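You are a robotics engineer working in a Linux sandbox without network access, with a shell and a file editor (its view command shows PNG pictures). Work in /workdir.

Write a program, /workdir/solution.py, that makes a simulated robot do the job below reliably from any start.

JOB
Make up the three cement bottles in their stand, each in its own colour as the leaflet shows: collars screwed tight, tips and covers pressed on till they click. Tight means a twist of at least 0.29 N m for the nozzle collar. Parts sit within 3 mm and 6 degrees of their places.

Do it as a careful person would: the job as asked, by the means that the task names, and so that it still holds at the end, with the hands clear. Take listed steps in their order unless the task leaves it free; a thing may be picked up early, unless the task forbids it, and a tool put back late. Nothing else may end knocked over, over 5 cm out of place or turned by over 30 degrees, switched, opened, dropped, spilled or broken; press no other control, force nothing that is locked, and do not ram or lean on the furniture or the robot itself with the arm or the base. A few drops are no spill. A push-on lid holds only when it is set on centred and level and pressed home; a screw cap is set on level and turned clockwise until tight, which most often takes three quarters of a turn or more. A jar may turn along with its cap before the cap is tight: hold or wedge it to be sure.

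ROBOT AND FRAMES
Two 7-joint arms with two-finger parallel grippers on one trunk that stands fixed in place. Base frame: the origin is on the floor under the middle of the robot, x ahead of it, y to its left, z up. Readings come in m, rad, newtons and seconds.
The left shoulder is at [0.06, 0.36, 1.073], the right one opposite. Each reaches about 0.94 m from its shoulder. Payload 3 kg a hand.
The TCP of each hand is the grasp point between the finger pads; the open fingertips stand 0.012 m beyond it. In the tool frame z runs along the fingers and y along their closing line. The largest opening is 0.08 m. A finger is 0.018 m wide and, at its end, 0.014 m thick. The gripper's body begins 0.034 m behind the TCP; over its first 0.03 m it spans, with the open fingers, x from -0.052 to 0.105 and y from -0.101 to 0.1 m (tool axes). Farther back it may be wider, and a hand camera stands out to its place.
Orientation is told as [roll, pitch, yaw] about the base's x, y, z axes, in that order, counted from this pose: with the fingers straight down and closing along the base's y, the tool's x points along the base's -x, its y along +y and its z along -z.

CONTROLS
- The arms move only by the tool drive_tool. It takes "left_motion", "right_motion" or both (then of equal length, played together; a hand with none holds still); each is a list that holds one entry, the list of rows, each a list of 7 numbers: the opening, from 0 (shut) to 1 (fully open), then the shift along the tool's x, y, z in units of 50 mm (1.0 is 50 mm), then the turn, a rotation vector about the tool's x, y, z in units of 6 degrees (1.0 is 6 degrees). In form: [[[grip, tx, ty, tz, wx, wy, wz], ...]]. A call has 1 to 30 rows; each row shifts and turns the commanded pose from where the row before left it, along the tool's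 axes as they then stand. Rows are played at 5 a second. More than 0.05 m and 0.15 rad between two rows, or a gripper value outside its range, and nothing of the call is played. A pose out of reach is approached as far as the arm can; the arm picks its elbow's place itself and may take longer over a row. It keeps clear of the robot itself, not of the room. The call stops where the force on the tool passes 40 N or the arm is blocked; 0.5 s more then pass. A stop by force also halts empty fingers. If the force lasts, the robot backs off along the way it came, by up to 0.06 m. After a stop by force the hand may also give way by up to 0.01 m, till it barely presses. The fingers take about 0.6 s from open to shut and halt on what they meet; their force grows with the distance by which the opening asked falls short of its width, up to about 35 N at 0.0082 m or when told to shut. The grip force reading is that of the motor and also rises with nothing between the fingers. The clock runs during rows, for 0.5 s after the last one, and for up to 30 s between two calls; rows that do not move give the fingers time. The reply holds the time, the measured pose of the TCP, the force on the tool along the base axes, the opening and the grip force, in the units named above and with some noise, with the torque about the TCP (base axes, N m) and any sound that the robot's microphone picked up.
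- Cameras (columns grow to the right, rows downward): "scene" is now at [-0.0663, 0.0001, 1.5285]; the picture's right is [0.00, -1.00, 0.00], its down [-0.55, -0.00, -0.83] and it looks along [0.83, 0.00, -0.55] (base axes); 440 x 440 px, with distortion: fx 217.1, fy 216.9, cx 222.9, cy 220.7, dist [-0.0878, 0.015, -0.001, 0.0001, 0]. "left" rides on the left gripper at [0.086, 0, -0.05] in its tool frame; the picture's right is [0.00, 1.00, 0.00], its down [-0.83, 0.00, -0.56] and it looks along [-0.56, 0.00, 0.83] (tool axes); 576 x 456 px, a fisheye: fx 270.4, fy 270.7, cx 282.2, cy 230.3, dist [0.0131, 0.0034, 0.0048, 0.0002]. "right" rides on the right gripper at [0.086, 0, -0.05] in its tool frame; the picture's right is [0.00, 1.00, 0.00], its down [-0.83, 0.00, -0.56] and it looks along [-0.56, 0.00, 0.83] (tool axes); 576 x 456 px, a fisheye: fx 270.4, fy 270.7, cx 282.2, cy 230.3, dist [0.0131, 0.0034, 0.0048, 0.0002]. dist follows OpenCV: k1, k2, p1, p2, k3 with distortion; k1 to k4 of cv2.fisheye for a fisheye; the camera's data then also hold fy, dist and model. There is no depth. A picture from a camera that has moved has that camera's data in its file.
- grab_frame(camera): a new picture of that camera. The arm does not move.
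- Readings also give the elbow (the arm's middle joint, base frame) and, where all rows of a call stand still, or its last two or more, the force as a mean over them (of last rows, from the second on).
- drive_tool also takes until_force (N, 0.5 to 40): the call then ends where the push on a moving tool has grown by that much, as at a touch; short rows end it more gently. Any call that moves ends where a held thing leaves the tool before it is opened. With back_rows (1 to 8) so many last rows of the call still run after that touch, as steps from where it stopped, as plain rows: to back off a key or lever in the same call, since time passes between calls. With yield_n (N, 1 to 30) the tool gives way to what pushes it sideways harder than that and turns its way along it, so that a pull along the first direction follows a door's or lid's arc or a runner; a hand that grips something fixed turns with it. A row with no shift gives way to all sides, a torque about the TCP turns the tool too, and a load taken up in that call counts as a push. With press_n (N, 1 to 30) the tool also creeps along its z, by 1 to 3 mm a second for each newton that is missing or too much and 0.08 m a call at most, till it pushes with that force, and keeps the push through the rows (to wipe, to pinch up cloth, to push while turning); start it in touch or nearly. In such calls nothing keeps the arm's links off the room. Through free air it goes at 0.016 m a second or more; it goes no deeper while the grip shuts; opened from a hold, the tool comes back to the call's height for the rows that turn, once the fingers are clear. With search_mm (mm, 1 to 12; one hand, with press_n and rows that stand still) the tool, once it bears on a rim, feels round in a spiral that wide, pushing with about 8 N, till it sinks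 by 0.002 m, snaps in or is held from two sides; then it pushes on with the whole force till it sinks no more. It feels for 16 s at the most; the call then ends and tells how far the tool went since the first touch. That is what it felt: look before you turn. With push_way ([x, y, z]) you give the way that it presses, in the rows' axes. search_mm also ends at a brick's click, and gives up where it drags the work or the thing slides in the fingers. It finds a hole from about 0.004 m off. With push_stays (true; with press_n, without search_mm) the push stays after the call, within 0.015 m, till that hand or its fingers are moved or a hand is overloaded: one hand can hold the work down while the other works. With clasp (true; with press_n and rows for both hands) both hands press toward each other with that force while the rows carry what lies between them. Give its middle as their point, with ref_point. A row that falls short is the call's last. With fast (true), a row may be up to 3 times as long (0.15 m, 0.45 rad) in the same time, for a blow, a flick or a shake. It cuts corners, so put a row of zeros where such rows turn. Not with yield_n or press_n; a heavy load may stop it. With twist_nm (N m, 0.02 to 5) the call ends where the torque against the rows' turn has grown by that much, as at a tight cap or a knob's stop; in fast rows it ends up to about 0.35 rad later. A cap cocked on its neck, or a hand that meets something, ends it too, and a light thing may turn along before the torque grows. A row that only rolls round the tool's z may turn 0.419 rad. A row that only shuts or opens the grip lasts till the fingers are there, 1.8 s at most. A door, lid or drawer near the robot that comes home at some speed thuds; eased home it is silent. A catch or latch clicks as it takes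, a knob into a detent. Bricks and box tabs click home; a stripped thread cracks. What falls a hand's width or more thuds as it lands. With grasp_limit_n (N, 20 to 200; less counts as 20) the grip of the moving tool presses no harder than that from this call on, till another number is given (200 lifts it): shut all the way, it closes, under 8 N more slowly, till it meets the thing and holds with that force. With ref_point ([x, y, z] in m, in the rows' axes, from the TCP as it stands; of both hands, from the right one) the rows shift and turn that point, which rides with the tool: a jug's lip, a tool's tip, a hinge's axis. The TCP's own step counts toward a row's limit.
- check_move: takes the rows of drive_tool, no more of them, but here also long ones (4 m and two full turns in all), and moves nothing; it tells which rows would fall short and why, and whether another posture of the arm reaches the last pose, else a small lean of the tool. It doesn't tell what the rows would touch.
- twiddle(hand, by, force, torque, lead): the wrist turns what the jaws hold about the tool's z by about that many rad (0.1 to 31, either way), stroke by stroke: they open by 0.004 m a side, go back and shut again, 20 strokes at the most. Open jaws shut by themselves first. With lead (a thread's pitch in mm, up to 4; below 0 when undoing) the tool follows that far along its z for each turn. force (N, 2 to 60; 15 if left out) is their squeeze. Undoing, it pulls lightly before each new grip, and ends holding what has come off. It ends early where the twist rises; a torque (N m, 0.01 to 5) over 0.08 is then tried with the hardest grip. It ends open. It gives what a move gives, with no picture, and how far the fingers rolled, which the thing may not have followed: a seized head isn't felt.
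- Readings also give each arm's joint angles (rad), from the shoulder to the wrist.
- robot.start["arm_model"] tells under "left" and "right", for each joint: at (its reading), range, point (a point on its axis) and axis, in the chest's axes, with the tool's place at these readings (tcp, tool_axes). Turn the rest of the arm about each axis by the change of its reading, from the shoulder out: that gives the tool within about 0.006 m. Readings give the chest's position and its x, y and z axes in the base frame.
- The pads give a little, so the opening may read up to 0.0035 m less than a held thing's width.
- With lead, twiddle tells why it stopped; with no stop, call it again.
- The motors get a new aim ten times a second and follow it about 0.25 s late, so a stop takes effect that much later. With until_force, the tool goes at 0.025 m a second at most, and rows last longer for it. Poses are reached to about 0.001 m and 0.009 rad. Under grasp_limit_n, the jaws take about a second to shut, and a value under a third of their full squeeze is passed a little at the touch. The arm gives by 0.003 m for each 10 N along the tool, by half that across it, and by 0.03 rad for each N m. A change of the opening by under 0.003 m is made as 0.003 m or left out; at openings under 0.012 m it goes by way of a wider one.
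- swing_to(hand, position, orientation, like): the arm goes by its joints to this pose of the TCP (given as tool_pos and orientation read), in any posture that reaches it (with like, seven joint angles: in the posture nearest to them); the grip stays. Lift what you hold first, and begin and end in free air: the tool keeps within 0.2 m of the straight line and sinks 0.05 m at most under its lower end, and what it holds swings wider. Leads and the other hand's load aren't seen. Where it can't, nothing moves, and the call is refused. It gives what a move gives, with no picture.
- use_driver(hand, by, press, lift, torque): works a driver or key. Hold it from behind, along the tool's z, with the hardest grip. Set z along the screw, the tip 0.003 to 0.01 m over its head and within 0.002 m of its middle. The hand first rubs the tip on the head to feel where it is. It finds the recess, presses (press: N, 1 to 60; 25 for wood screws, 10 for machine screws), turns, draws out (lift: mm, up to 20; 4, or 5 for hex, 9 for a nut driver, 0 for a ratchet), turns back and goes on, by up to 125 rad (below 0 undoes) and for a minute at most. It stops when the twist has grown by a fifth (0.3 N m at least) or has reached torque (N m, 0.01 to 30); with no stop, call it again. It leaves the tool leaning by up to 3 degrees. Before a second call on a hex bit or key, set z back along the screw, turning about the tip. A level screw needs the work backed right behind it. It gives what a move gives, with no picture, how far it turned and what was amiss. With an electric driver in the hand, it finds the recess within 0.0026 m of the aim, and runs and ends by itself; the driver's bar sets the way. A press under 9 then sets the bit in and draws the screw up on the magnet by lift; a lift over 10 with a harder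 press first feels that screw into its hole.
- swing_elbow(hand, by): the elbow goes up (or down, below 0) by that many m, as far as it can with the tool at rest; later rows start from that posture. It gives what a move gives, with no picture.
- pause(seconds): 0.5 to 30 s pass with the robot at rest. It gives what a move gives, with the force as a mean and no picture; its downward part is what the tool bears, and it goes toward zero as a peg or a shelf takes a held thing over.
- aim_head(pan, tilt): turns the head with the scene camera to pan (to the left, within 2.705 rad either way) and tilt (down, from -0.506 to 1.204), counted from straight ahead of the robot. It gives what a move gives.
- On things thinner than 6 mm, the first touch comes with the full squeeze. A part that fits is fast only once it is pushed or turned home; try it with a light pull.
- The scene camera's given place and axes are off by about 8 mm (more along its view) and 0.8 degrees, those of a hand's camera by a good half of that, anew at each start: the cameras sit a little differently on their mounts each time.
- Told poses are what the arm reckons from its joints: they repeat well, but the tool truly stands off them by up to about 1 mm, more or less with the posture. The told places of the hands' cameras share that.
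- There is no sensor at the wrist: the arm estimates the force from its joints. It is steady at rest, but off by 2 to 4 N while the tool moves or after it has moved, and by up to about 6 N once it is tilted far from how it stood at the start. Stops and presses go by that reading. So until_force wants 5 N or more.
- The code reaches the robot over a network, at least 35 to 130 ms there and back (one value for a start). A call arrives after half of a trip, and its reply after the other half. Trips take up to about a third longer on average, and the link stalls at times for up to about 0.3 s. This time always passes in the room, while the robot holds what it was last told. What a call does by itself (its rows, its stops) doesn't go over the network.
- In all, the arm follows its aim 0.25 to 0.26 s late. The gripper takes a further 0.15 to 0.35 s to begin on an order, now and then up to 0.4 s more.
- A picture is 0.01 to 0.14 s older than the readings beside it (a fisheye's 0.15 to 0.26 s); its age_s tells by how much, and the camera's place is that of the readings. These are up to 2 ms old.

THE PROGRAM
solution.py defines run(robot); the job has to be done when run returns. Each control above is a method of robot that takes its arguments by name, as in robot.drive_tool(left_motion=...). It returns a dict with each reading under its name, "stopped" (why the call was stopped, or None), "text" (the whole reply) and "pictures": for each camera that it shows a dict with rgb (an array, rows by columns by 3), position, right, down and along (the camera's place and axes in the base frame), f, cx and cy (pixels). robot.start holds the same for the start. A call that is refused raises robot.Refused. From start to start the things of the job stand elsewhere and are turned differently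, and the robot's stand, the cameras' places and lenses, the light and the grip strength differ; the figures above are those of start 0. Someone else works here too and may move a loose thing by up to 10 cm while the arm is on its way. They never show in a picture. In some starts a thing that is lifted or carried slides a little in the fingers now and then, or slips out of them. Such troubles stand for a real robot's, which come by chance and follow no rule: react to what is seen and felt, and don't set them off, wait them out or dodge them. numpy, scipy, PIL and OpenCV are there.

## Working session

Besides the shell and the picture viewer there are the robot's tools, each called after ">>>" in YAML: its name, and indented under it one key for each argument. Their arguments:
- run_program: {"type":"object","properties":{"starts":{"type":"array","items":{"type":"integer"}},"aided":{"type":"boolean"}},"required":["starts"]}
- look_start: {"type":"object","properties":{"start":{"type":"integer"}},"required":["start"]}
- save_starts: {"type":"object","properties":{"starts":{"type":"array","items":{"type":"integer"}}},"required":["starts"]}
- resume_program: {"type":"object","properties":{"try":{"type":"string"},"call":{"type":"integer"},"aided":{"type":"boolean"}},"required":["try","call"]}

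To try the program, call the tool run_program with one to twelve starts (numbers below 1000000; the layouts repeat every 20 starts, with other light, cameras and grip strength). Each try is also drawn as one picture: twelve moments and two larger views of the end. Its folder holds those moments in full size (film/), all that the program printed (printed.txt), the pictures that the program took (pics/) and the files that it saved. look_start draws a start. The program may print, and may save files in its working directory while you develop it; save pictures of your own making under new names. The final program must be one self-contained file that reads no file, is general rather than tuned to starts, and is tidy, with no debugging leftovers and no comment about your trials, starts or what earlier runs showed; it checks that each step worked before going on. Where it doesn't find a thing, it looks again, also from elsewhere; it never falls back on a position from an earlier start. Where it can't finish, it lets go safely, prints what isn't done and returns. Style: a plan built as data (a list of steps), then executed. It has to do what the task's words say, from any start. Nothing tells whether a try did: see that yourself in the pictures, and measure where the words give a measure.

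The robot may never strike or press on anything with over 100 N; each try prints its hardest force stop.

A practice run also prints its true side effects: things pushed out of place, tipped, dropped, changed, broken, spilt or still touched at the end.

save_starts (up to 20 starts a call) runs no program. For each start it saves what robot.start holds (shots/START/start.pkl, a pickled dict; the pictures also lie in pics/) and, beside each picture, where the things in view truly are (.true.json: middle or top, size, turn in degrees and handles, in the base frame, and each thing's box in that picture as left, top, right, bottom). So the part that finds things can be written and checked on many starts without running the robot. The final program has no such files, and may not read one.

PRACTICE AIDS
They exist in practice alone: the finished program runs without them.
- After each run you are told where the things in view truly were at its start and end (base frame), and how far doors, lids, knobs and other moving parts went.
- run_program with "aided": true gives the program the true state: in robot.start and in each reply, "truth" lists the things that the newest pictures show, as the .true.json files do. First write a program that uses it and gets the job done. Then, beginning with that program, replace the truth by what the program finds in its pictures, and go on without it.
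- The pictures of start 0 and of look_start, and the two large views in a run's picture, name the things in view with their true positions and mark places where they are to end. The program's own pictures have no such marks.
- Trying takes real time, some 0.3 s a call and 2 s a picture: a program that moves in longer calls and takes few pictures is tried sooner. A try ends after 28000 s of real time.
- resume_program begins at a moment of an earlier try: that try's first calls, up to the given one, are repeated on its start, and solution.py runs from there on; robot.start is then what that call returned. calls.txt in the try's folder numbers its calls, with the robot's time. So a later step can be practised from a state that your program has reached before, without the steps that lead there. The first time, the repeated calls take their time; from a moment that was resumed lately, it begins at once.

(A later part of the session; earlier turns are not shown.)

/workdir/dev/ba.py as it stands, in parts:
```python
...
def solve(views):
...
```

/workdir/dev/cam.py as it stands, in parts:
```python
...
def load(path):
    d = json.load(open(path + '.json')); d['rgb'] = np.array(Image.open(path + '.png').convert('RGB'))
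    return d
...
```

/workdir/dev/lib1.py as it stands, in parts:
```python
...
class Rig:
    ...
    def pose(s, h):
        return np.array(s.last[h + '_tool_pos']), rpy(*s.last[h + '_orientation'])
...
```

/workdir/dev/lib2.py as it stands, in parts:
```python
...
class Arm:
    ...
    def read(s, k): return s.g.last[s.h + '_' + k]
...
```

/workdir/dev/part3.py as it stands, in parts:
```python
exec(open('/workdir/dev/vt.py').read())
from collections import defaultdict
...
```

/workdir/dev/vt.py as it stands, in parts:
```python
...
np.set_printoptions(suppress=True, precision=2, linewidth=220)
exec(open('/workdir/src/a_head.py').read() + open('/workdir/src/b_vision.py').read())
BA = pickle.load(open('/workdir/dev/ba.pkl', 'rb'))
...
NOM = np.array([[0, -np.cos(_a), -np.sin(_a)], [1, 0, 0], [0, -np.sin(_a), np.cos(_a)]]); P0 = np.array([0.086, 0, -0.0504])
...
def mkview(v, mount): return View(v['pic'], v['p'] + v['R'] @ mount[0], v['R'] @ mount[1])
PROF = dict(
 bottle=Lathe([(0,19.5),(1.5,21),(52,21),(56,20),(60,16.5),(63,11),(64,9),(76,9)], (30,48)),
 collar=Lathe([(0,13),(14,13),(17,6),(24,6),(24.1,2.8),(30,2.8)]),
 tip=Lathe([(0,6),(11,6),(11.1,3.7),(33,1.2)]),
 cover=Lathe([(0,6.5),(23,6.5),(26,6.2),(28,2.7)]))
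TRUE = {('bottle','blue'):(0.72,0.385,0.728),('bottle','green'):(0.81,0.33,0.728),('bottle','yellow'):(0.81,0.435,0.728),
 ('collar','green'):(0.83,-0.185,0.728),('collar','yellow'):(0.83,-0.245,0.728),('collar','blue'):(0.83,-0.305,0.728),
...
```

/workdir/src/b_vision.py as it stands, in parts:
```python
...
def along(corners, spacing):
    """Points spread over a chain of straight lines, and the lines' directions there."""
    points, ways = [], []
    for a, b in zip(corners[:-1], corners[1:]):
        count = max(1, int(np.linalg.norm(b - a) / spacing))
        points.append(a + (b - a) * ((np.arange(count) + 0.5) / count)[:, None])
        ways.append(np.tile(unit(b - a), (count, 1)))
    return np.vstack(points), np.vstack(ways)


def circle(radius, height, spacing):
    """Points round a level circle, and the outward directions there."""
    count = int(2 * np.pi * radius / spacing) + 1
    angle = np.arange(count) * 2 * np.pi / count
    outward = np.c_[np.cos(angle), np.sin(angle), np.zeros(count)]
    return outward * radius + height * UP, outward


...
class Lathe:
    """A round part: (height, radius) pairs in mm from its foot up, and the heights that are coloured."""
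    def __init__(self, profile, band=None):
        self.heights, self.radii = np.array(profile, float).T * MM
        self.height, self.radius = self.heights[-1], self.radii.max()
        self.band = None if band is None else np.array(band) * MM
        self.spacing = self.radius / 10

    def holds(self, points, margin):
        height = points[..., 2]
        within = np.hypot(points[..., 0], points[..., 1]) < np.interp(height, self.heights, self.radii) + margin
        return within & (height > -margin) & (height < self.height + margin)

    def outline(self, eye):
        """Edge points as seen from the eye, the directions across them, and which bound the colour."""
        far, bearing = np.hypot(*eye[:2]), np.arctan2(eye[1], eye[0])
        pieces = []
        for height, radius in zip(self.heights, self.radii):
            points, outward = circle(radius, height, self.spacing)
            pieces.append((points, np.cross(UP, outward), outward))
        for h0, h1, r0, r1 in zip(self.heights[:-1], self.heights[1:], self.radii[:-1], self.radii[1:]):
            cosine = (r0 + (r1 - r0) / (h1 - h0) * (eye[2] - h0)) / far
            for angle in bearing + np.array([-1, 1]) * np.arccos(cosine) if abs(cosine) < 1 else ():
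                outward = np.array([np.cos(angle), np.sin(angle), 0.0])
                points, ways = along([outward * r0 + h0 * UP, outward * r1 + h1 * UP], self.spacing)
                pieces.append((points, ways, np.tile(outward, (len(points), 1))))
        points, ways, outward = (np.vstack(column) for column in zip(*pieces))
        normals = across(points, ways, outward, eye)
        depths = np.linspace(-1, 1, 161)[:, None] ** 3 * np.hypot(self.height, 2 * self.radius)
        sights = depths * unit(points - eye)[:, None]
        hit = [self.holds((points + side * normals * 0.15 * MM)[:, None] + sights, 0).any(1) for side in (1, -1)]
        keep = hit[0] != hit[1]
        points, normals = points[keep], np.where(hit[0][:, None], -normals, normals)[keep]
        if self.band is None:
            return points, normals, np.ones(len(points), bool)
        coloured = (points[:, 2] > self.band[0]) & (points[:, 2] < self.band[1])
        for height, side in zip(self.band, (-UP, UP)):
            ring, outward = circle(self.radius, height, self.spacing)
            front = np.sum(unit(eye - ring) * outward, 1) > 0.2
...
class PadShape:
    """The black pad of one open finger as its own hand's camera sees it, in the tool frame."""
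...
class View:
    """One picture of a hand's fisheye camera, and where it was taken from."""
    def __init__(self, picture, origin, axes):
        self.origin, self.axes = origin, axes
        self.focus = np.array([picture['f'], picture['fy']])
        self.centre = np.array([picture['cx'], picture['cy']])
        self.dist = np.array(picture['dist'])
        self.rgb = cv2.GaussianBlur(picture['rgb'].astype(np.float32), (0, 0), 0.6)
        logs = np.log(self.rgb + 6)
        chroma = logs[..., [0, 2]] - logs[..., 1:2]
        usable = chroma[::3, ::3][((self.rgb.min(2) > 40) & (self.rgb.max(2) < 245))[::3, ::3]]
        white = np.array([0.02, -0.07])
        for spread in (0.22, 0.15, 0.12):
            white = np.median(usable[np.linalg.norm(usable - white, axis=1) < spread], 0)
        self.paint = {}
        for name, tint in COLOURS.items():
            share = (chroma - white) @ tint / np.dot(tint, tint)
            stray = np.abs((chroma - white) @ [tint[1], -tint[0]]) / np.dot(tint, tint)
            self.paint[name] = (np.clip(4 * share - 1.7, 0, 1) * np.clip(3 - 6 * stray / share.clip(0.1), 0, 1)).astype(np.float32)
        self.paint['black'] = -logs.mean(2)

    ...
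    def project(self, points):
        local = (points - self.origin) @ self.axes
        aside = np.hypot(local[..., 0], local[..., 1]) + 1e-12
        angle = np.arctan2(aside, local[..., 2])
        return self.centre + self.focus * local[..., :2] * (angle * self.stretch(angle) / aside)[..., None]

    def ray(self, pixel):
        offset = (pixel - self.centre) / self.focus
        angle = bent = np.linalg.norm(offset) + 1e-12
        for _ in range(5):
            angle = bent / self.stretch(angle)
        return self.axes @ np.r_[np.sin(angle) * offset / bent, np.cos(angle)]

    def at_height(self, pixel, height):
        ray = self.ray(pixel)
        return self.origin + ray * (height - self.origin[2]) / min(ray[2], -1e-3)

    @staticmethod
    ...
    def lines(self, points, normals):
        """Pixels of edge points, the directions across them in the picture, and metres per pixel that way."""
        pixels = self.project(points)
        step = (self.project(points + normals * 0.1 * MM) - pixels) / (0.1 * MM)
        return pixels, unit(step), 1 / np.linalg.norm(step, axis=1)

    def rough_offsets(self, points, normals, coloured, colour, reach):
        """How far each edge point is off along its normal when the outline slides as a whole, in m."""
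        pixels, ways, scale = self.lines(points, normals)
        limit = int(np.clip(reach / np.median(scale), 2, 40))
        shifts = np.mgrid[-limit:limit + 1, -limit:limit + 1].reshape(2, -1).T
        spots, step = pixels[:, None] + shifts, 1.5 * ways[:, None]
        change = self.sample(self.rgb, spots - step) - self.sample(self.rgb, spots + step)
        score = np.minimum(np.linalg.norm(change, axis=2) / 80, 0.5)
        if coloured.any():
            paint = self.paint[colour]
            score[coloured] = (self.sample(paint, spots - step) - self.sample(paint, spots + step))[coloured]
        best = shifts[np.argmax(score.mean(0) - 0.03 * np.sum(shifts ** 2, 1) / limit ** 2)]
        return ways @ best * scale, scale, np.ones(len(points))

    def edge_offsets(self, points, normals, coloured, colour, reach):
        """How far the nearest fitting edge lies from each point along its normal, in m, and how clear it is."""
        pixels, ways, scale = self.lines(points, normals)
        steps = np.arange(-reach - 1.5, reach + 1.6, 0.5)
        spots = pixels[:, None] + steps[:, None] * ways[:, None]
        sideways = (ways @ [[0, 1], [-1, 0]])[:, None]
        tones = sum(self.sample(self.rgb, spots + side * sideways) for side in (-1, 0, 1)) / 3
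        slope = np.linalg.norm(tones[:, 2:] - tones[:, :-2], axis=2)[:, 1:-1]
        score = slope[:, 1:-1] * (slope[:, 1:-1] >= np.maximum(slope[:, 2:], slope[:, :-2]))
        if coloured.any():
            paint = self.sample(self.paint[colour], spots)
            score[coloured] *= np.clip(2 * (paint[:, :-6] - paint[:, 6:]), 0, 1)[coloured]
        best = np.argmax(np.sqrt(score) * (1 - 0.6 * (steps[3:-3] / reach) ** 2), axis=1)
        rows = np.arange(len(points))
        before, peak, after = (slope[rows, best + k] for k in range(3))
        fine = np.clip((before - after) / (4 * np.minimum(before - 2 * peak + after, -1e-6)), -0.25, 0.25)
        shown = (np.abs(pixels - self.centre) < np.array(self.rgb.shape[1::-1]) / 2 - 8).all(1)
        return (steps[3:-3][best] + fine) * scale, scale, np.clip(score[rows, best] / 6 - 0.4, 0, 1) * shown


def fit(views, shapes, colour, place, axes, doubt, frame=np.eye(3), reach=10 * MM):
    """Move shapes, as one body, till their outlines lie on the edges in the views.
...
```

```bash
cd /workdir; for r in 019 020 021; do echo == $r; sed -n '/^def run/,$p' runs/${r}_start0/solution.py; done; cat runs/021_start0/printed.txt | cut -c1-220 | head -40
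```

```text
== 019
def run(robot):
    g = Rig(robot); L, R = g.L, g.R
    H = np.array([0.65, 0.0])
    for name, (x, y, py) in COL.items():
        R.jaws(0.045)
        Rg = ori(0, -0.12)
        R.go([x, y, 0.83], Rg); R.settle([x, y, 0.76], Rg); R.go([x, y, 0.7435], step=0.005); R.jaws(0); R.by([0, 0, 0.12])
        R.go([*H, 0.86]); R.go([*H, 0.75]); R.go([*H, 0.738], step=0.002, until_force=5); R.jaws(0.045); R.by([0, 0, 0.1])
        t = R.tell('released', pat='collar')[0]
        R.go([0.6, -0.3, 0.9], ori(0))
        L.jaws(0.045)
        c = np.array(t['centre'])
        L.go([c[0], c[1], 0.9], ori(0)); L.settle([c[0], c[1], 0.76], ori(0)); L.go([c[0], c[1], 0.7425], step=0.005); L.jaws(0); L.by([0, 0, 0.13])
        t = L.tell('L holds', pat='collar')[0]
        off = np.array(t['centre']) - L.p
        L.go([0.755, py, 0.87])
        b = np.array(g.near([0.755, py], 0.03, 'left', 'banded')[0]['centre'])
        Rs = ori(D(50))
        L.go([0.755, py, 0.85], Rs)
        off = rotv([0, 0, D(50)]) @ off
        L.settle([b[0] - off[0], b[1] - off[1], 0.83 - off[2]], Rs)
        L.tell('over', pat='collar'); print('  q', L.q, L.g.last["left joints allow a turn about the tool's z of"], L.read('elbow'))
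        L.by([0, 0, -0.012], step=0.002, until_force=6); L.tell('touch', r=0)
        for k in range(4):
            L.g.note(robot.drive_tool(left_motion=[[[0, 0, 0, 0.002, 0, 0, 2.0]] * 24], press_n=10)); L.anchor()
            L.tell('stroke %d' % k)
            L.by([0, 0, 0.006], step=0.003)
            L.jaws(0.04); L.anchor()
            t = g.near([0.755, py], 0.03, 'left', 'collar')
            c = np.array(t[0]['centre'])
            if k < 3:
                L.roll(-D(288))
                L.settle([c[0], c[1], c[2] - 0.002], Rs, n=2); L.jaws(0)
        L.by([0, 0, 0.1]); L.tell('done', [0.755, py]); print(L.q, L.read('elbow')); L.go([0.6, 0.3, 0.93], ori(0))
== 020
def run(robot):
    g = Rig(robot); L, R = g.L, g.R
    print(robot.start['arm_model']['right']['range'])
    R.jaws(0.058); L.jaws(0.04)
    R.go([0.6, -0.25, 1.0], ori(0))
    Rl = ori(np.pi, D(87))
    rep = R.swing([0.66, -0.02, 0.92], Rl, like=[0.55,1.0,0.02,1.59,-2.47,1.0,-0.35])
    print(R.q, R.read('elbow'), rep['stopped'])
    robot.grab_frame(camera='scene')
    b = np.array(R.tell('front', [0.755, -0.02], pat='banded')[0]['centre'])
    R.go([0.68, b[1], 0.80], Rl); print(R.q, R.read('elbow')); R.tell('low', r=0)
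    R.settle([0.70, b[1], 0.783], Rl); R.tell('low', [0.755, -0.02]);print(R.q, R.read('elbow'))
    R.go([b[0] - 0.008, b[1], 0.783], step=0.005, until_force=8); R.settle([b[0] - 0.008, b[1], 0.783], Rl); R.tell('at', [0.755, -0.02]); print(R.q, R.read('elbow'))
    R.jaws(0); R.tell('held', [0.755, -0.02])
    robot.grab_frame(camera='scene')
    Rs = ori(D(40))
    L.go([0.755, -0.02, 0.95], Rs)
    c = np.array(g.near([0.755, -0.02], 0.03, 'left', 'collar')[0]['centre'])
    L.go([c[0], c[1], 0.90], Rs); L.settle([c[0], c[1], 0.87], Rs); 
    L.go([c[0], c[1], c[2] - 0.001], step=0.005, until_force=8); L.tell('L at'); L.settle([c[0], c[1], c[2] - 0.001], Rs)
    robot.grab_frame(camera='scene'); robot.grab_frame(camera='right')
    L.jaws(0); L.tell('L grips')
    for k in range(8):
        L.roll(D(2)); 
        print(k, 'yaw', L.read('orientation'), np.degrees(np.arctan2(-L.aR[1,0], -L.aR[0,0])).round(1), 'TL', L.T, 'TR', R.T, 'FL', L.F, 'FR', R.F, [(t['name'][:6], t['yaw']) for t in g.near([0.755, -0.02], 0.03, 'left')], [l for l in g.last['text'].split('\n') if 'heard' in l])
== 021
def run(robot):
    g = Rig(robot); L, R = g.L, g.R
    Rs = ori(D(42)); p = np.array([0.7562, -0.0208, 0.8135])
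    for s in range(5):
        L.jaws(0.034); L.anchor(); L.settle(p, Rs); 
        print('open TL', L.T, 'TR', R.T)
        L.jaws(0); print('shut TL', L.T, 'TR', R.T)
        for k in range(6):
            L.roll(D(3))
            print(s, k, 'yaw', yaw(L.R), yaw(L.aR), 'TL', L.T[2], 'TR', R.T[2], 'FL', L.F, 'FR', R.F, R.read('orientation'), [(t['name'][:1], t['yaw']) for t in g.near([0.755, -0.02], 0.03, 'left')], [l for l in g.last['text'].split('\n') if 'heard' in l])
open TL [ 0.11 -0.13 -0.04] TR [-0.81  0.34 -0.17]
shut TL [-0.02 -0.15 -0.18] TR [-0.75  0.35 -0.18]
0 0 yaw 39.4 39.0 TL 0.06 TR -0.34 FL [-1.8 -1.6  2.6] FR [-0.7 -1.3 -0.3] [0.079, 1.518, -3.067] [('y', 175.0), ('n', -129.0)] []
0 1 yaw 36.6 36.0 TL 0.22 TR -0.38 FL [-2.  -1.   2.4] FR [-0.8 -1.  -0.4] [0.081, 1.518, -3.067] [('y', 174.0), ('n', -132.0)] []
0 2 yaw 33.7 33.0 TL 0.13 TR -0.47 FL [-2.9 -1.9  2. ] FR [-0.7 -0.9 -0.5] [0.084, 1.519, -3.067] [('y', 174.0), ('n', -135.0)] []
0 3 yaw 30.8 30.0 TL 0.26 TR -0.49 FL [-1.1 -0.7  1.6] FR [-0.7 -0.9 -0.5] [0.086, 1.518, -3.065] [('y', 174.0), ('n', -138.0)] []
0 4 yaw 28.1 27.0 TL 0.18 TR -0.53 FL [-0.3 -0.8  1.2] FR [-1.  -0.9 -0.4] [0.086, 1.518, -3.065] [('y', 174.0), ('n', -140.0)] []
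0 5 yaw 25.2 24.0 TL 0.28 TR -0.61 FL [ 0.  -1.4  2.7] FR [-0.9 -0.8 -0.5] [0.086, 1.518, -3.067] [('y', 174.0), ('n', -142.0)] []
open TL [ 0.08  0.18 -0.09] TR [-0.73  0.46  0.04]
shut TL [ 0.4  -0.07 -0.19] TR [-0.71  0.45  0.01]
1 0 yaw 39.5 39.0 TL 0.14 TR -0.32 FL [ 0.2 -1.6  2.9] FR [-0.6 -1.4  0. ] [0.084, 1.518, -3.072] [('y', 174.0), ('n', -143.0)] []
1 1 yaw 36.7 36.0 TL 0.4 TR -0.4 FL [-1.4 -1.1  2.1] FR [-0.3 -1.4 -0.1] [0.091, 1.519, -3.065] [('y', 174.0), ('n', -146.0)] []
1 2 yaw 33.6 33.0 TL 0.3 TR -0.4 FL [-1.2 -0.2  1.4] FR [-0.4 -1.8 -0.3] [0.089, 1.519, -3.067] [('y', 174.0), ('n', -147.0)] []
1 3 yaw 30.5 30.0 TL 0.38 TR -0.35 FL [-1.1 -1.5  2.2] FR [-0.4 -1.8 -0.3] [0.093, 1.518, -3.061] [('y', 174.0), ('n', -147.0)] []
1 4 yaw 27.5 27.0 TL 0.3 TR -0.3 FL [-1.7 -1.8  1.7] FR [-0.1 -1.6 -0.3] [0.087, 1.518, -3.065] [('y', 174.0), ('n', -147.0)] []
1 5 yaw 24.5 24.0 TL 0.16 TR -0.23 FL [-0.9 -1.4  2. ] FR [-0.4 -1.7 -0.3] [0.093, 1.519, -3.058] [('y', 174.0), ('n', -147.0)] []
open TL [ 0.17  0.12 -0.07] TR [-0.58  0.42  0.13]
shut TL [-0.03 -0.09 -0.02] TR [-0.4   0.34  0.07]
2 0 yaw 39.9 39.0 TL 0.43 TR -0.41 FL [-0.5 -1.4  1.8] FR [-0.9 -1.5  0.5] [0.086, 1.518, -3.072] [('y', 174.0), ('n', -147.0)] []
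2 1 yaw 36.9 36.0 TL 0.44 TR -0.42 FL [ 0.4 -0.5  1.5] FR [-0.8 -1.7  0.3] [0.091, 1.518, -3.065] [('y', 174.0), ('n', -150.0)] []
2 2 yaw 33.9 33.0 TL 0.49 TR -0.42 FL [-0.7 -1.5  2.7] FR [-0.7 -1.8  0.2] [0.091, 1.518, -3.067] [('y', 174.0), ('n', -153.0)] []
2 3 yaw 30.7 30.0 TL 0.59 TR -0.43 FL [-0.6 -1.   1.3] FR [-0.8 -1.9  0.1] [0.091, 1.518, -3.068] [('y', 174.0), ('n', -154.0)] []
2 4 yaw 27.9 27.0 TL 0.26 TR -0.38 FL [-1.3 -1.2  1.5] FR [-0.8 -1.4  0. ] [0.092, 1.519, -3.063] [('y', 174.0), ('n', -153.0)] []
2 5 yaw 24.6 24.0 TL 0.47 TR -0.35 FL [-0.6 -2.4  0.7] FR [-0.8 -1.3 -0.2] [0.094, 1.519, -3.06] [('y', 174.0), ('n', -153.0)] []
open TL [ 0.12 -0.1  -0.04] TR [-0.65  0.43 -0.03]
shut TL [ 0.12 -0.1  -0.04] TR [-0.63  0.44 -0.03]
3 0 yaw 39.9 39.0 TL 0.37 TR -0.63 FL [-1.6 -1.8  1.9] FR [-0.7 -0.8  0.4] [0.089, 1.518, -3.07] [('y', 174.0), ('n', -154.0)] []
3 1 yaw 36.9 36.0 TL 0.57 TR -0.8 FL [-0.4 -0.8  1.6] FR [-0.1 -0.8  0.6] [0.082, 1.519, -3.08] [('y', 172.0), ('n', -155.0)] []
3 2 yaw 33.9 33.0 TL 0.5 TR -0.79 FL [-2.2 -0.8  2.1] FR [ 0.6 -1.   0.5] [0.073, 1.519, -3.088] [('y', 169.0), ('n', -158.0)] []
3 3 yaw 31.0 30.0 TL 0.54 TR -0.82 FL [-2.4 -3.2  1.2] FR [ 1.6 -0.6  0.6] [0.086, 1.52, -3.075] [('y', 167.0), ('n', -161.0)] []
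3 4 yaw 28.1 27.0 TL 0.51 TR -0.86 FL [-0.8 -2.6  1.7] FR [ 2.  -1.3  0.5] [0.092, 1.52, -3.072] [('y', 166.0), ('n', -162.0)] []
3 5 yaw 24.9 24.0 TL 0.56 TR -0.78 FL [-1.1 -1.7  1.9] FR [ 2.1 -1.1  0.5] [0.099, 1.518, -3.063] [('y', 166.0), ('n', -162.0)] []
open TL [ 0.   -0.04 -0.14] TR [-0.6   0.16 -0.28]
shut TL [ 0.06  0.13 -0.04] TR [-0.6   0.39 -0.42]
4 0 yaw 39.4 39.0 TL 0.26 TR -0.7 FL [-1.5  0.1  2.1] FR [2.1 0.5 0.9] [0.063, 1.518, -3.091] [('y', 166.0), ('n', -161.0)] []
4 1 yaw 36.7 36.0 TL 0.36 TR -0.71 FL [-1.7 -1.6  1.5] FR [2.1 0.6 0.6] [0.063, 1.517, -3.091] [('y', 166.0), ('n', -161.0)] []
4 2 yaw 34.0 33.0 TL 0.58 TR -0.86 FL [-1.4  0.3  1.1] FR [1.9 0.4 1.4] [0.07, 1.519, -3.091] [('y', 166.0), ('n', -162.0)] []
4 3 yaw 31.0 30.0 TL 0.62 TR -1.01 FL [-0.4 -0.3  1. ] FR [2.2 0.7 1.2] [0.063, 1.518, -3.101] [('y', 165.0), ('n', -162.0)] []
4 4 yaw 28.0 27.0 TL 0.67 TR -1.03 FL [-2.3 -1.4  0.1] FR [1.8 0.9 1.5] [0.059, 1.519, -3.105] [('y', 165.0), ('n', -162.0)] []
4 5 yaw 24.8 24.0 TL 0.38 TR -0.94 FL [-1.5 -1.9  2.9] FR [1.7 0.6 2.3] [0.068, 1.519, -3.093] [('y', 166.0), ('n', -162.0)] []
```

```bash
cd /workdir; cat > src/a_head.py <<'E'
"""Makes up three cement bottles: bottles into the stand, collars screwed tight, tips and covers clicked on."""
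from collections import namedtuple
from itertools import product

import cv2
import numpy as np
from scipy.spatial.transform import Rotation

MM = 0.001
UP = np.array([0.0, 0.0, 1.0])
FINGERS_DOWN = np.diag([-1.0, 1.0, -1.0])


class Trouble(Exception):
    """A step did not go as it should; the text tells what was seen or felt."""


def turn(vector):
    return Rotation.from_rotvec(vector).as_matrix()


def turn_of(matrix):
    return Rotation.from_matrix(matrix).as_rotvec()


def length(vectors):
    return np.linalg.norm(vectors, axis=-1)


def unit(vectors):
    return vectors / (length(vectors)[..., None] + 1e-12)


def bearing(vector):
    return np.arctan2(vector[1], vector[0])


def swing(start, end):
    """The rotation vector that takes one direction to another the shortest way."""
    normal = np.cross(start, end)
    return unit(normal) * np.arctan2(length(normal), start @ end)


def axes_along(axis):
    """Axes whose z is the given one and whose y is level."""
    return turn(UP * bearing(axis)) @ turn([0, length(swing(UP, axis)), 0])


E
python3 - <<'E'
s=open('/workdir/src/b_vision.py').read()
s=s.replace("""        self.spacing = self.radius / 10
""","""        self.spacing = self.radius / 10
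        levels = np.union1d(self.heights, [] if band is None else self.band)
        angle = np.arange(20) * np.pi / 10
        round_trip = np.c_[np.cos(angle), np.sin(angle), np.zeros(20)]
        self.rings = np.array([round_trip * self.radius_at(height) + height * UP for height in levels])
        self.painted = [band is None or self.band[0] <= height < self.band[1] for height in levels[:-1]]
        self.surface = np.vstack([circle(self.radius_at(height), height, 6 * MM)[0]
                                  for height in np.linspace(0, self.height, int(self.height / (6 * MM)) + 2)])

    def radius_at(self, height):
        return np.interp(height, self.heights, self.radii)
""")
s=s.replace("< np.interp(height, self.heights, self.radii) + margin\n        return within & (height > -margin) & (height < self.height + margin)","< self.radius_at(height)\n        return within & (height > 0) & (height < self.height)")
s=s.replace("def holds(self, points, margin):","def holds(self, points):").replace("+ sights, 0).any(1)","+ sights).any(1)")
s=s.replace("far, bearing = np.hypot(*eye[:2]), np.arctan2(eye[1], eye[0])\n","far = length(eye[:2])\n").replace("for angle in bearing + np","for angle in bearing(eye) + np")
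s=s.replace("""    def at_height(self, pixel, height):
        ray = self.ray(pixel)
        return self.origin + ray * (height - self.origin[2]) / min(ray[2], -1e-3)
""",'''    def patches(self, colour):
        """The middles of the patches of a colour."""
        mask = cv2.morphologyEx((self.paint[colour] > 0.5).astype(np.uint8), cv2.MORPH_CLOSE, np.ones((3, 3)))
        _, _, stats, middles = cv2.connectedComponentsWithStats(mask)
        return middles[1:][stats[1:, cv2.CC_STAT_AREA] >= 30]

    def overlap(self, shape, colour, place, axes):
        """How well a part's colour, in that pose, would cover the colour seen there (0 to 1), and its middle."""
        rings = place + shape.rings @ axes.T
        pixels = self.project(rings)
        low = np.maximum(pixels.min((0, 1)).astype(int) - 5, 0)
        high = np.maximum(pixels.max((0, 1)).astype(int) + 6, 0)
        seen = self.paint[colour][low[1]:high[1], low[0]:high[0]]
        mask = np.zeros(seen.shape, np.uint8)
        for k in np.argsort(-length((rings[1:] + rings[:-1]).mean(1) / 2 - self.origin)) if seen.size else ():
            hull = cv2.convexHull(((pixels[k:k + 2] - low) * 16).reshape(-1, 2).astype(np.int32))
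            cv2.fillConvexPoly(mask, hull, int(shape.painted[k]), shift=4)
        if not mask.any():
            return 0.0, pixels.mean((0, 1))
        return np.minimum(seen, mask).sum() / np.maximum(seen, mask).sum(), low + np.argwhere(mask).mean(0)[::-1]
''')
s+='''

def meet(views, pixels):
    """The point nearest to the rays through one pixel of each view, and how far it lies from them."""
    rays = [view.ray(pixel) for view, pixel in zip(views, pixels)]
    flats = [np.eye(3) - np.outer(ray, ray) for ray in rays]
    point = np.linalg.solve(sum(flats) + 1e-9 * np.eye(3), sum(flat @ view.origin for flat, view in zip(flats, views)))
    return point, max(length(flat @ (point - view.origin)) for flat, view in zip(flats, views))


def spots(views, colour):
    """The places in the room where all the views show a patch of the colour."""
    meetings = (meet(views, pixels) for pixels in product(*(view.patches(colour) for view in views)))
    return [point for point, miss in meetings if miss < 3 * MM]


'''
s=s.replace("np.linalg.norm(b - a)","length(b - a)").replace("np.linalg.norm(usable - white, axis=1)","length(usable - white)").replace("np.linalg.norm(offset)","length(offset)").replace("np.linalg.norm(step, axis=1)","length(step)").replace("np.linalg.norm(change, axis=2)","length(change)").replace("np.linalg.norm(tones[:, 2:] - tones[:, :-2], axis=2)","length(tones[:, 2:] - tones[:, :-2])")
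open('/workdir/src/b_vision.py','w').write(s)
E
cat > src/c_arm.py <<'E'
# ---------------------------------------------------------------- hands

def tool_axes(yaw, tilt=0.0):
    """Fingers down, turned by yaw; a tilt above zero lowers the camera."""
    return turn(UP * yaw) @ turn([0, -tilt, 0]) @ FINGERS_DOWN


class Link:
    """The robot, and its latest readings."""

    def __init__(self, robot):
        self.robot, self.reply = robot, robot.start

    def call(self, control, **arguments):
        try:
            self.reply = getattr(self.robot, control)(**arguments)
        except self.robot.Refused as refusal:
            raise Trouble(f'{control} was refused: {refusal}') from None
        return self.reply


class Hand:
    SHIFT_UNIT, TURN_UNIT, OPEN = 50 * MM, np.radians(6), 80 * MM
    PAD = np.array([0, 0, 4 * MM])
    TWIST_LIMIT = np.radians(142)
    BODY = (((-22, -101, -110), (22, 101, -34)), ((-52, -16, -80), (-20, 16, -45)), ((72, -15, -82), (112, 15, -43)))
    FINGER = (((-9, 0, -6), (9, 14, 12)), ((-11, 8, -34), (11, 27, -6)))

    def __init__(self, link, side):
        self.link, self.side = link, side
        self.sign = 1 if side == 'left' else -1
        self.shoulder = np.array([0.06, 0.36 * self.sign, 1.073])
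        self.lens = np.array([0.086, 0.0, -0.0504])
        self.lens_axes = turn([0, -np.arctan2(0.5617, 0.8273), 0]) @ turn(UP * np.pi / 2)
        self.opening = self.OPEN
        self.load = self.load_foot = self.load_axes = None
        self.aim, self.aim_axes = self.place, self.axes

    def reading(self, name):
        return np.array(self.link.reply[f'{self.side}_{name}'])

    @property
    def place(self):
        return self.reading('tool_pos')

    @property
    def axes(self):
        return Rotation.from_euler('xyz', self.reading('orientation')).as_matrix() @ FINGERS_DOWN

    def spare_reach(self, place, axes):
        wrist = (place - self.shoulder) @ axes - [0, 0, 0.207]
        return 0.718 - np.hypot(wrist[2], length(wrist[:2]) - 0.088)

    def middle_yaw(self, place):
        """The yaw at which the wrist's last joint is in the middle of its range."""
        return bearing(place - self.shoulder) - 0.8 * self.sign

    def posture(self, place, axes):
        """A pose as seven numbers that can be blended: place, lean and a yaw within the wrist's range."""
        lean = swing(-UP, axes[:, 2])
        twist = bearing(-turn(-lean) @ axes[:, 0]) - self.middle_yaw(place)
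        return np.r_[place, lean, self.middle_yaw(place) + (twist + np.pi) % (2 * np.pi) - np.pi]

    def twist(self, place, axes):
        return self.posture(place, axes)[6] - self.middle_yaw(place)

    def path(self, start, start_axes, end, end_axes, step):
        first, last = self.posture(start, start_axes), self.posture(end, end_axes)
        change = last - first
        count = int(max(length(change[:3]) / step, (length(change[3:6]) + abs(change[6])) / 0.13)) + 1
        return [(pose[:3], turn(pose[3:6]) @ tool_axes(pose[6])) for pose in np.linspace(first, last, count + 1)[1:]]

    def boxes(self, opening):
        """Lowest and highest corners of the boxes that the hand and its load fill, in the tool frame."""
        finger = np.array(self.FINGER) * MM + [0, opening / 2, 0]
        boxes = [np.array(self.BODY) * MM, finger, np.sort(finger * [1, -1, 1], axis=1)]
        if self.load:
            points = self.load_foot + self.load.shape.surface @ self.load_axes.T
            boxes.append([[points.min(0), points.max(0)]])
        return np.concatenate(boxes)

    def drive(self, rows, **how):
        """Play rows of shifts and turns; returns whether they all ran."""
        rows = [[self.opening / self.OPEN, *map(float, row)] for row in rows]
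        stopped = self.link.call('drive_tool', **{f'{self.side}_motion': [rows]}, **how)['stopped']
        if stopped or 'press_n' in how:
            self.aim, self.aim_axes = self.place, self.axes
        if self.load and self.opening == 0 and self.reading('width') < self.load.shape.radius:
            part, self.load = self.load, None
            part.lose(self.place)
            raise Trouble(f'the {part} is not between the fingers')
        if stopped and 'until_force' not in how:
            raise Trouble(f'the {self.side} hand was stopped: {stopped}')
        return not stopped

    def follow(self, poses, **how):
        for start in range(0, len(poses), 30):
            rows = []
            for place, axes in poses[start:start + 30]:
                shift = np.round((place - self.aim) @ self.aim_axes, 4)
                spin = np.round(turn_of(self.aim_axes.T @ axes) / self.TURN_UNIT, 2)
                rows.append(np.r_[shift / self.SHIFT_UNIT, spin])
                self.aim = self.aim + self.aim_axes @ shift
                self.aim_axes = self.aim_axes @ turn(spin * self.TURN_UNIT)
            if not self.drive(rows, **how):
                return False
        return True

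    def go(self, place, axes=None, step=35 * MM, **how):
        return self.follow(self.path(self.aim, self.aim_axes, place, self.aim_axes if axes is None else axes, step), **how)

    def settle(self, place, axes):
        """Go to a pose in free air and take out what error is left."""
        self.go(place, axes, 8 * MM)
        for _ in range(4):
            miss, spin = place - self.place, turn_of(axes @ self.axes.T)
            if length(miss * [1, 1, 0.5]) < 0.3 * MM and length(spin) < 0.01:
                break
            if length(miss) > 8 * MM or length(spin) > 0.1:
                self.aim, self.aim_axes = self.place, self.axes
                raise Trouble(f'the {self.side} hand fell short of its aim')
            self.follow([(self.aim + 0.8 * miss, turn(0.8 * spin) @ self.aim_axes)])
        self.aim, self.aim_axes = self.place, self.axes

    def roll(self, angle, step=0.4, **how):
        """Turn about the fingers' axis; above zero is clockwise as seen from the wrist."""
        count = int(np.ceil(abs(angle) / step))
        spin = round(angle / count / self.TURN_UNIT, 2)
        self.aim_axes = self.aim_axes @ turn(UP * spin * count * self.TURN_UNIT)
        self.drive([[0, 0, 0, 0, 0, spin]] * count, **how)

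    def swing_to(self, place, axes, like):
        angles = Rotation.from_matrix(axes @ FINGERS_DOWN).as_euler('xyz')
        stopped = self.link.call('swing_to', hand=self.side, position=place.tolist(), orientation=angles.tolist(),
                                 like=like)['stopped']
        self.aim, self.aim_axes = self.place, self.axes
        if stopped:
            raise Trouble(f'the {self.side} arm was stopped: {stopped}')

    def jaws(self, opening):
        if opening != self.opening:
            self.opening = opening
            self.drive([np.zeros(6)])

    def look(self):
        self.link.call('pause', seconds=0.5)
        picture = self.link.robot.grab_frame(camera=self.side)['pictures'][self.side]
        return View(picture, self.place + self.axes @ self.lens, self.axes @ self.lens_axes)

    def calibrate(self):
        """Find how the camera sits on its mount from where it shows the open finger pads."""
        self.jaws(self.OPEN)
        place, axes, matched = fit([self.look()], [PadShape(-1), PadShape(1)], 'black', self.place, self.axes,
                                   [4 * MM] * 3 + [0.005] * 3, reach=12 * MM)
        if matched < 0.8:
            raise Trouble(f'the {self.side} camera does not show the finger pads clearly')
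        self.lens = (self.place + self.axes @ self.lens - place) @ axes
        self.lens_axes = axes.T @ self.axes @ self.lens_axes


def gap(boxes, place, axes, points):
    """The distance from boxes that ride on the tool to the nearest of the points."""
    local = ((points - place) @ axes)[:, None]
    return length(np.maximum(0, np.maximum(boxes[:, 0] - local, local - boxes[:, 1]))).min()


def lowest(boxes, place, axes):
    """The height of the lowest corner of boxes that ride on the tool."""
    return place[2] + (boxes * axes[2]).min(1).sum(1).min()


E
python3 - <<'E'
import re
s=open('/workdir/dev/vt.py').read()
s=s[:s.index("PROF = dict(")]+'''PROF = dict(
 bottle=Lathe([(0,18.5),(2.5,21),(52,21),(56.5,20),(60.5,17.3),(63.5,12),(64.5,9),(74,9),(76,8.3)], (30,48)),
 collar=Lathe([(0,12.6),(0.5,13),(11.5,13),(13.2,12.4),(16,5.7),(23.6,5.5),(23.7,2.7),(29.5,2.4)]),
 tip=Lathe([(0,5.8),(11,5.8),(11.1,3.7),(33,1.0)]),
 cover=Lathe([(0,6.3),(24,6.35),(26,6.0),(28,2.7)]))
'''+s[s.index("TRUE = "):]
open('/workdir/dev/vt.py','w').write(s)
E
python3 dev/part3.py | sed 's/np.float64//g' | grep -E "ring|^[a-z]"; python3 - <<'E'
exec(open('/workdir/dev/vt.py').read())
print(NOM, turn([0, -np.arctan2(0.5617, 0.8273), 0]) @ turn(UP * np.pi / 2))
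E
```

```text
('bottle', (2.5), (21.0), 'ring') 505 med -0.17 dr,dz [-0.06  0.31] n [ 0.92 -0.31]
('bottle', (30.0), (21.0), 'ring') 426 med -0.11 dr,dz [-0.06  0.1 ] n [ 0.84 -0.5 ]
('bottle', (48.0), (21.0), 'ring') 406 med -0.21 dr,dz [0.25 0.  ] n [-0.8   0.56]
('bottle', (52.0), (21.0), 'ring') 189 med 0.04 dr,dz [0.03 0.07] n [0.98 0.11]
('bottle', (56.5), (20.0), 'ring') 287 med -0.2 dr,dz [-0.34  0.31] n [0.9 0.4]
('bottle', (60.5), (17.3), 'ring') 192 med 0.49 dr,dz [0.19 0.5 ] n [0.74 0.65]
('bottle', (74.0), (9.0), 'ring') 72 med -0.03 dr,dz [-0.02 -0.11] n [0.94 0.23]
('bottle', (76.0), (8.3), 'ring') 246 med -0.11 dr,dz [-0.08 -0.08] n [0.71 0.64]
('collar', (0.0), (12.6), 'ring') 1264 med 0.06 dr,dz [0.3  0.28] n [ 0.75 -0.64]
('collar', (0.5), (13.0), 'ring') 1797 med 0.01 dr,dz [-0.1  -0.23] n [ 0.85 -0.43]
('collar', (11.5), (13.0), 'ring') 735 med -0.08 dr,dz [-0.12  0.2 ] n [0.97 0.17]
('collar', (13.2), (12.4), 'ring') 1146 med -0.02 dr,dz [-0.08  0.08] n [0.8  0.55]
('collar', (23.6), (5.5), 'ring') 611 med 0.18 dr,dz [-0.04  0.47] n [0.83 0.45]
('collar', (29.5), (2.4), 'ring') 421 med 0.05 dr,dz [-0.09  0.2 ] n [0.78 0.49]
('cover', (0.0), (6.3), 'ring') 1176 med -0.02 dr,dz [-0.08 -0.16] n [ 0.94 -0.26]
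('cover', (24.0), (6.3), 'ring') 108 med -0.03 dr,dz [-0.02 -0.12] n [0.99 0.1 ]
('cover', (24.0), (6.4), 'ring') 1137 med 0.0 dr,dz [ 0.02 -0.15] n [0.99 0.09]
('cover', (26.0), (6.0), 'ring') 1707 med -0.01 dr,dz [-0.02  0.01] n [0.91 0.36]
('tip', (0.0), (5.8), 'ring') 1791 med 0.0 dr,dz [0. 0.] n [ 0.89 -0.36]
('tip', (11.0), (5.8), 'ring') 1501 med -0.01 dr,dz [ 0.02 -0.11] n [0.93 0.28]
('tip', (33.0), (1.0), 'ring') 327 med -0.11 dr,dz [ 0.01 -0.24] n [0.84 0.43]
bottle [ 0.08 -0.55  0.09  0.8 ] [0.61 0.4  0.78 0.03]
collar [-0.03 -0.33 -0.45  0.92] [0.74 0.62 0.44 0.02]
tip [ 0.1  -0.21 -0.11  0.86] [0.51 0.49 0.33 0.05]
cover [ 0.2  -0.07 -0.01  0.78] [0.33 0.49 0.31 0.06]
[[ 0.   -0.83 -0.56]
 [ 1.    0.    0.  ]
 [ 0.   -0.56  0.83]] [[ 0.   -0.83 -0.56]
 [ 1.    0.    0.  ]
 [ 0.   -0.56  0.83]]
```

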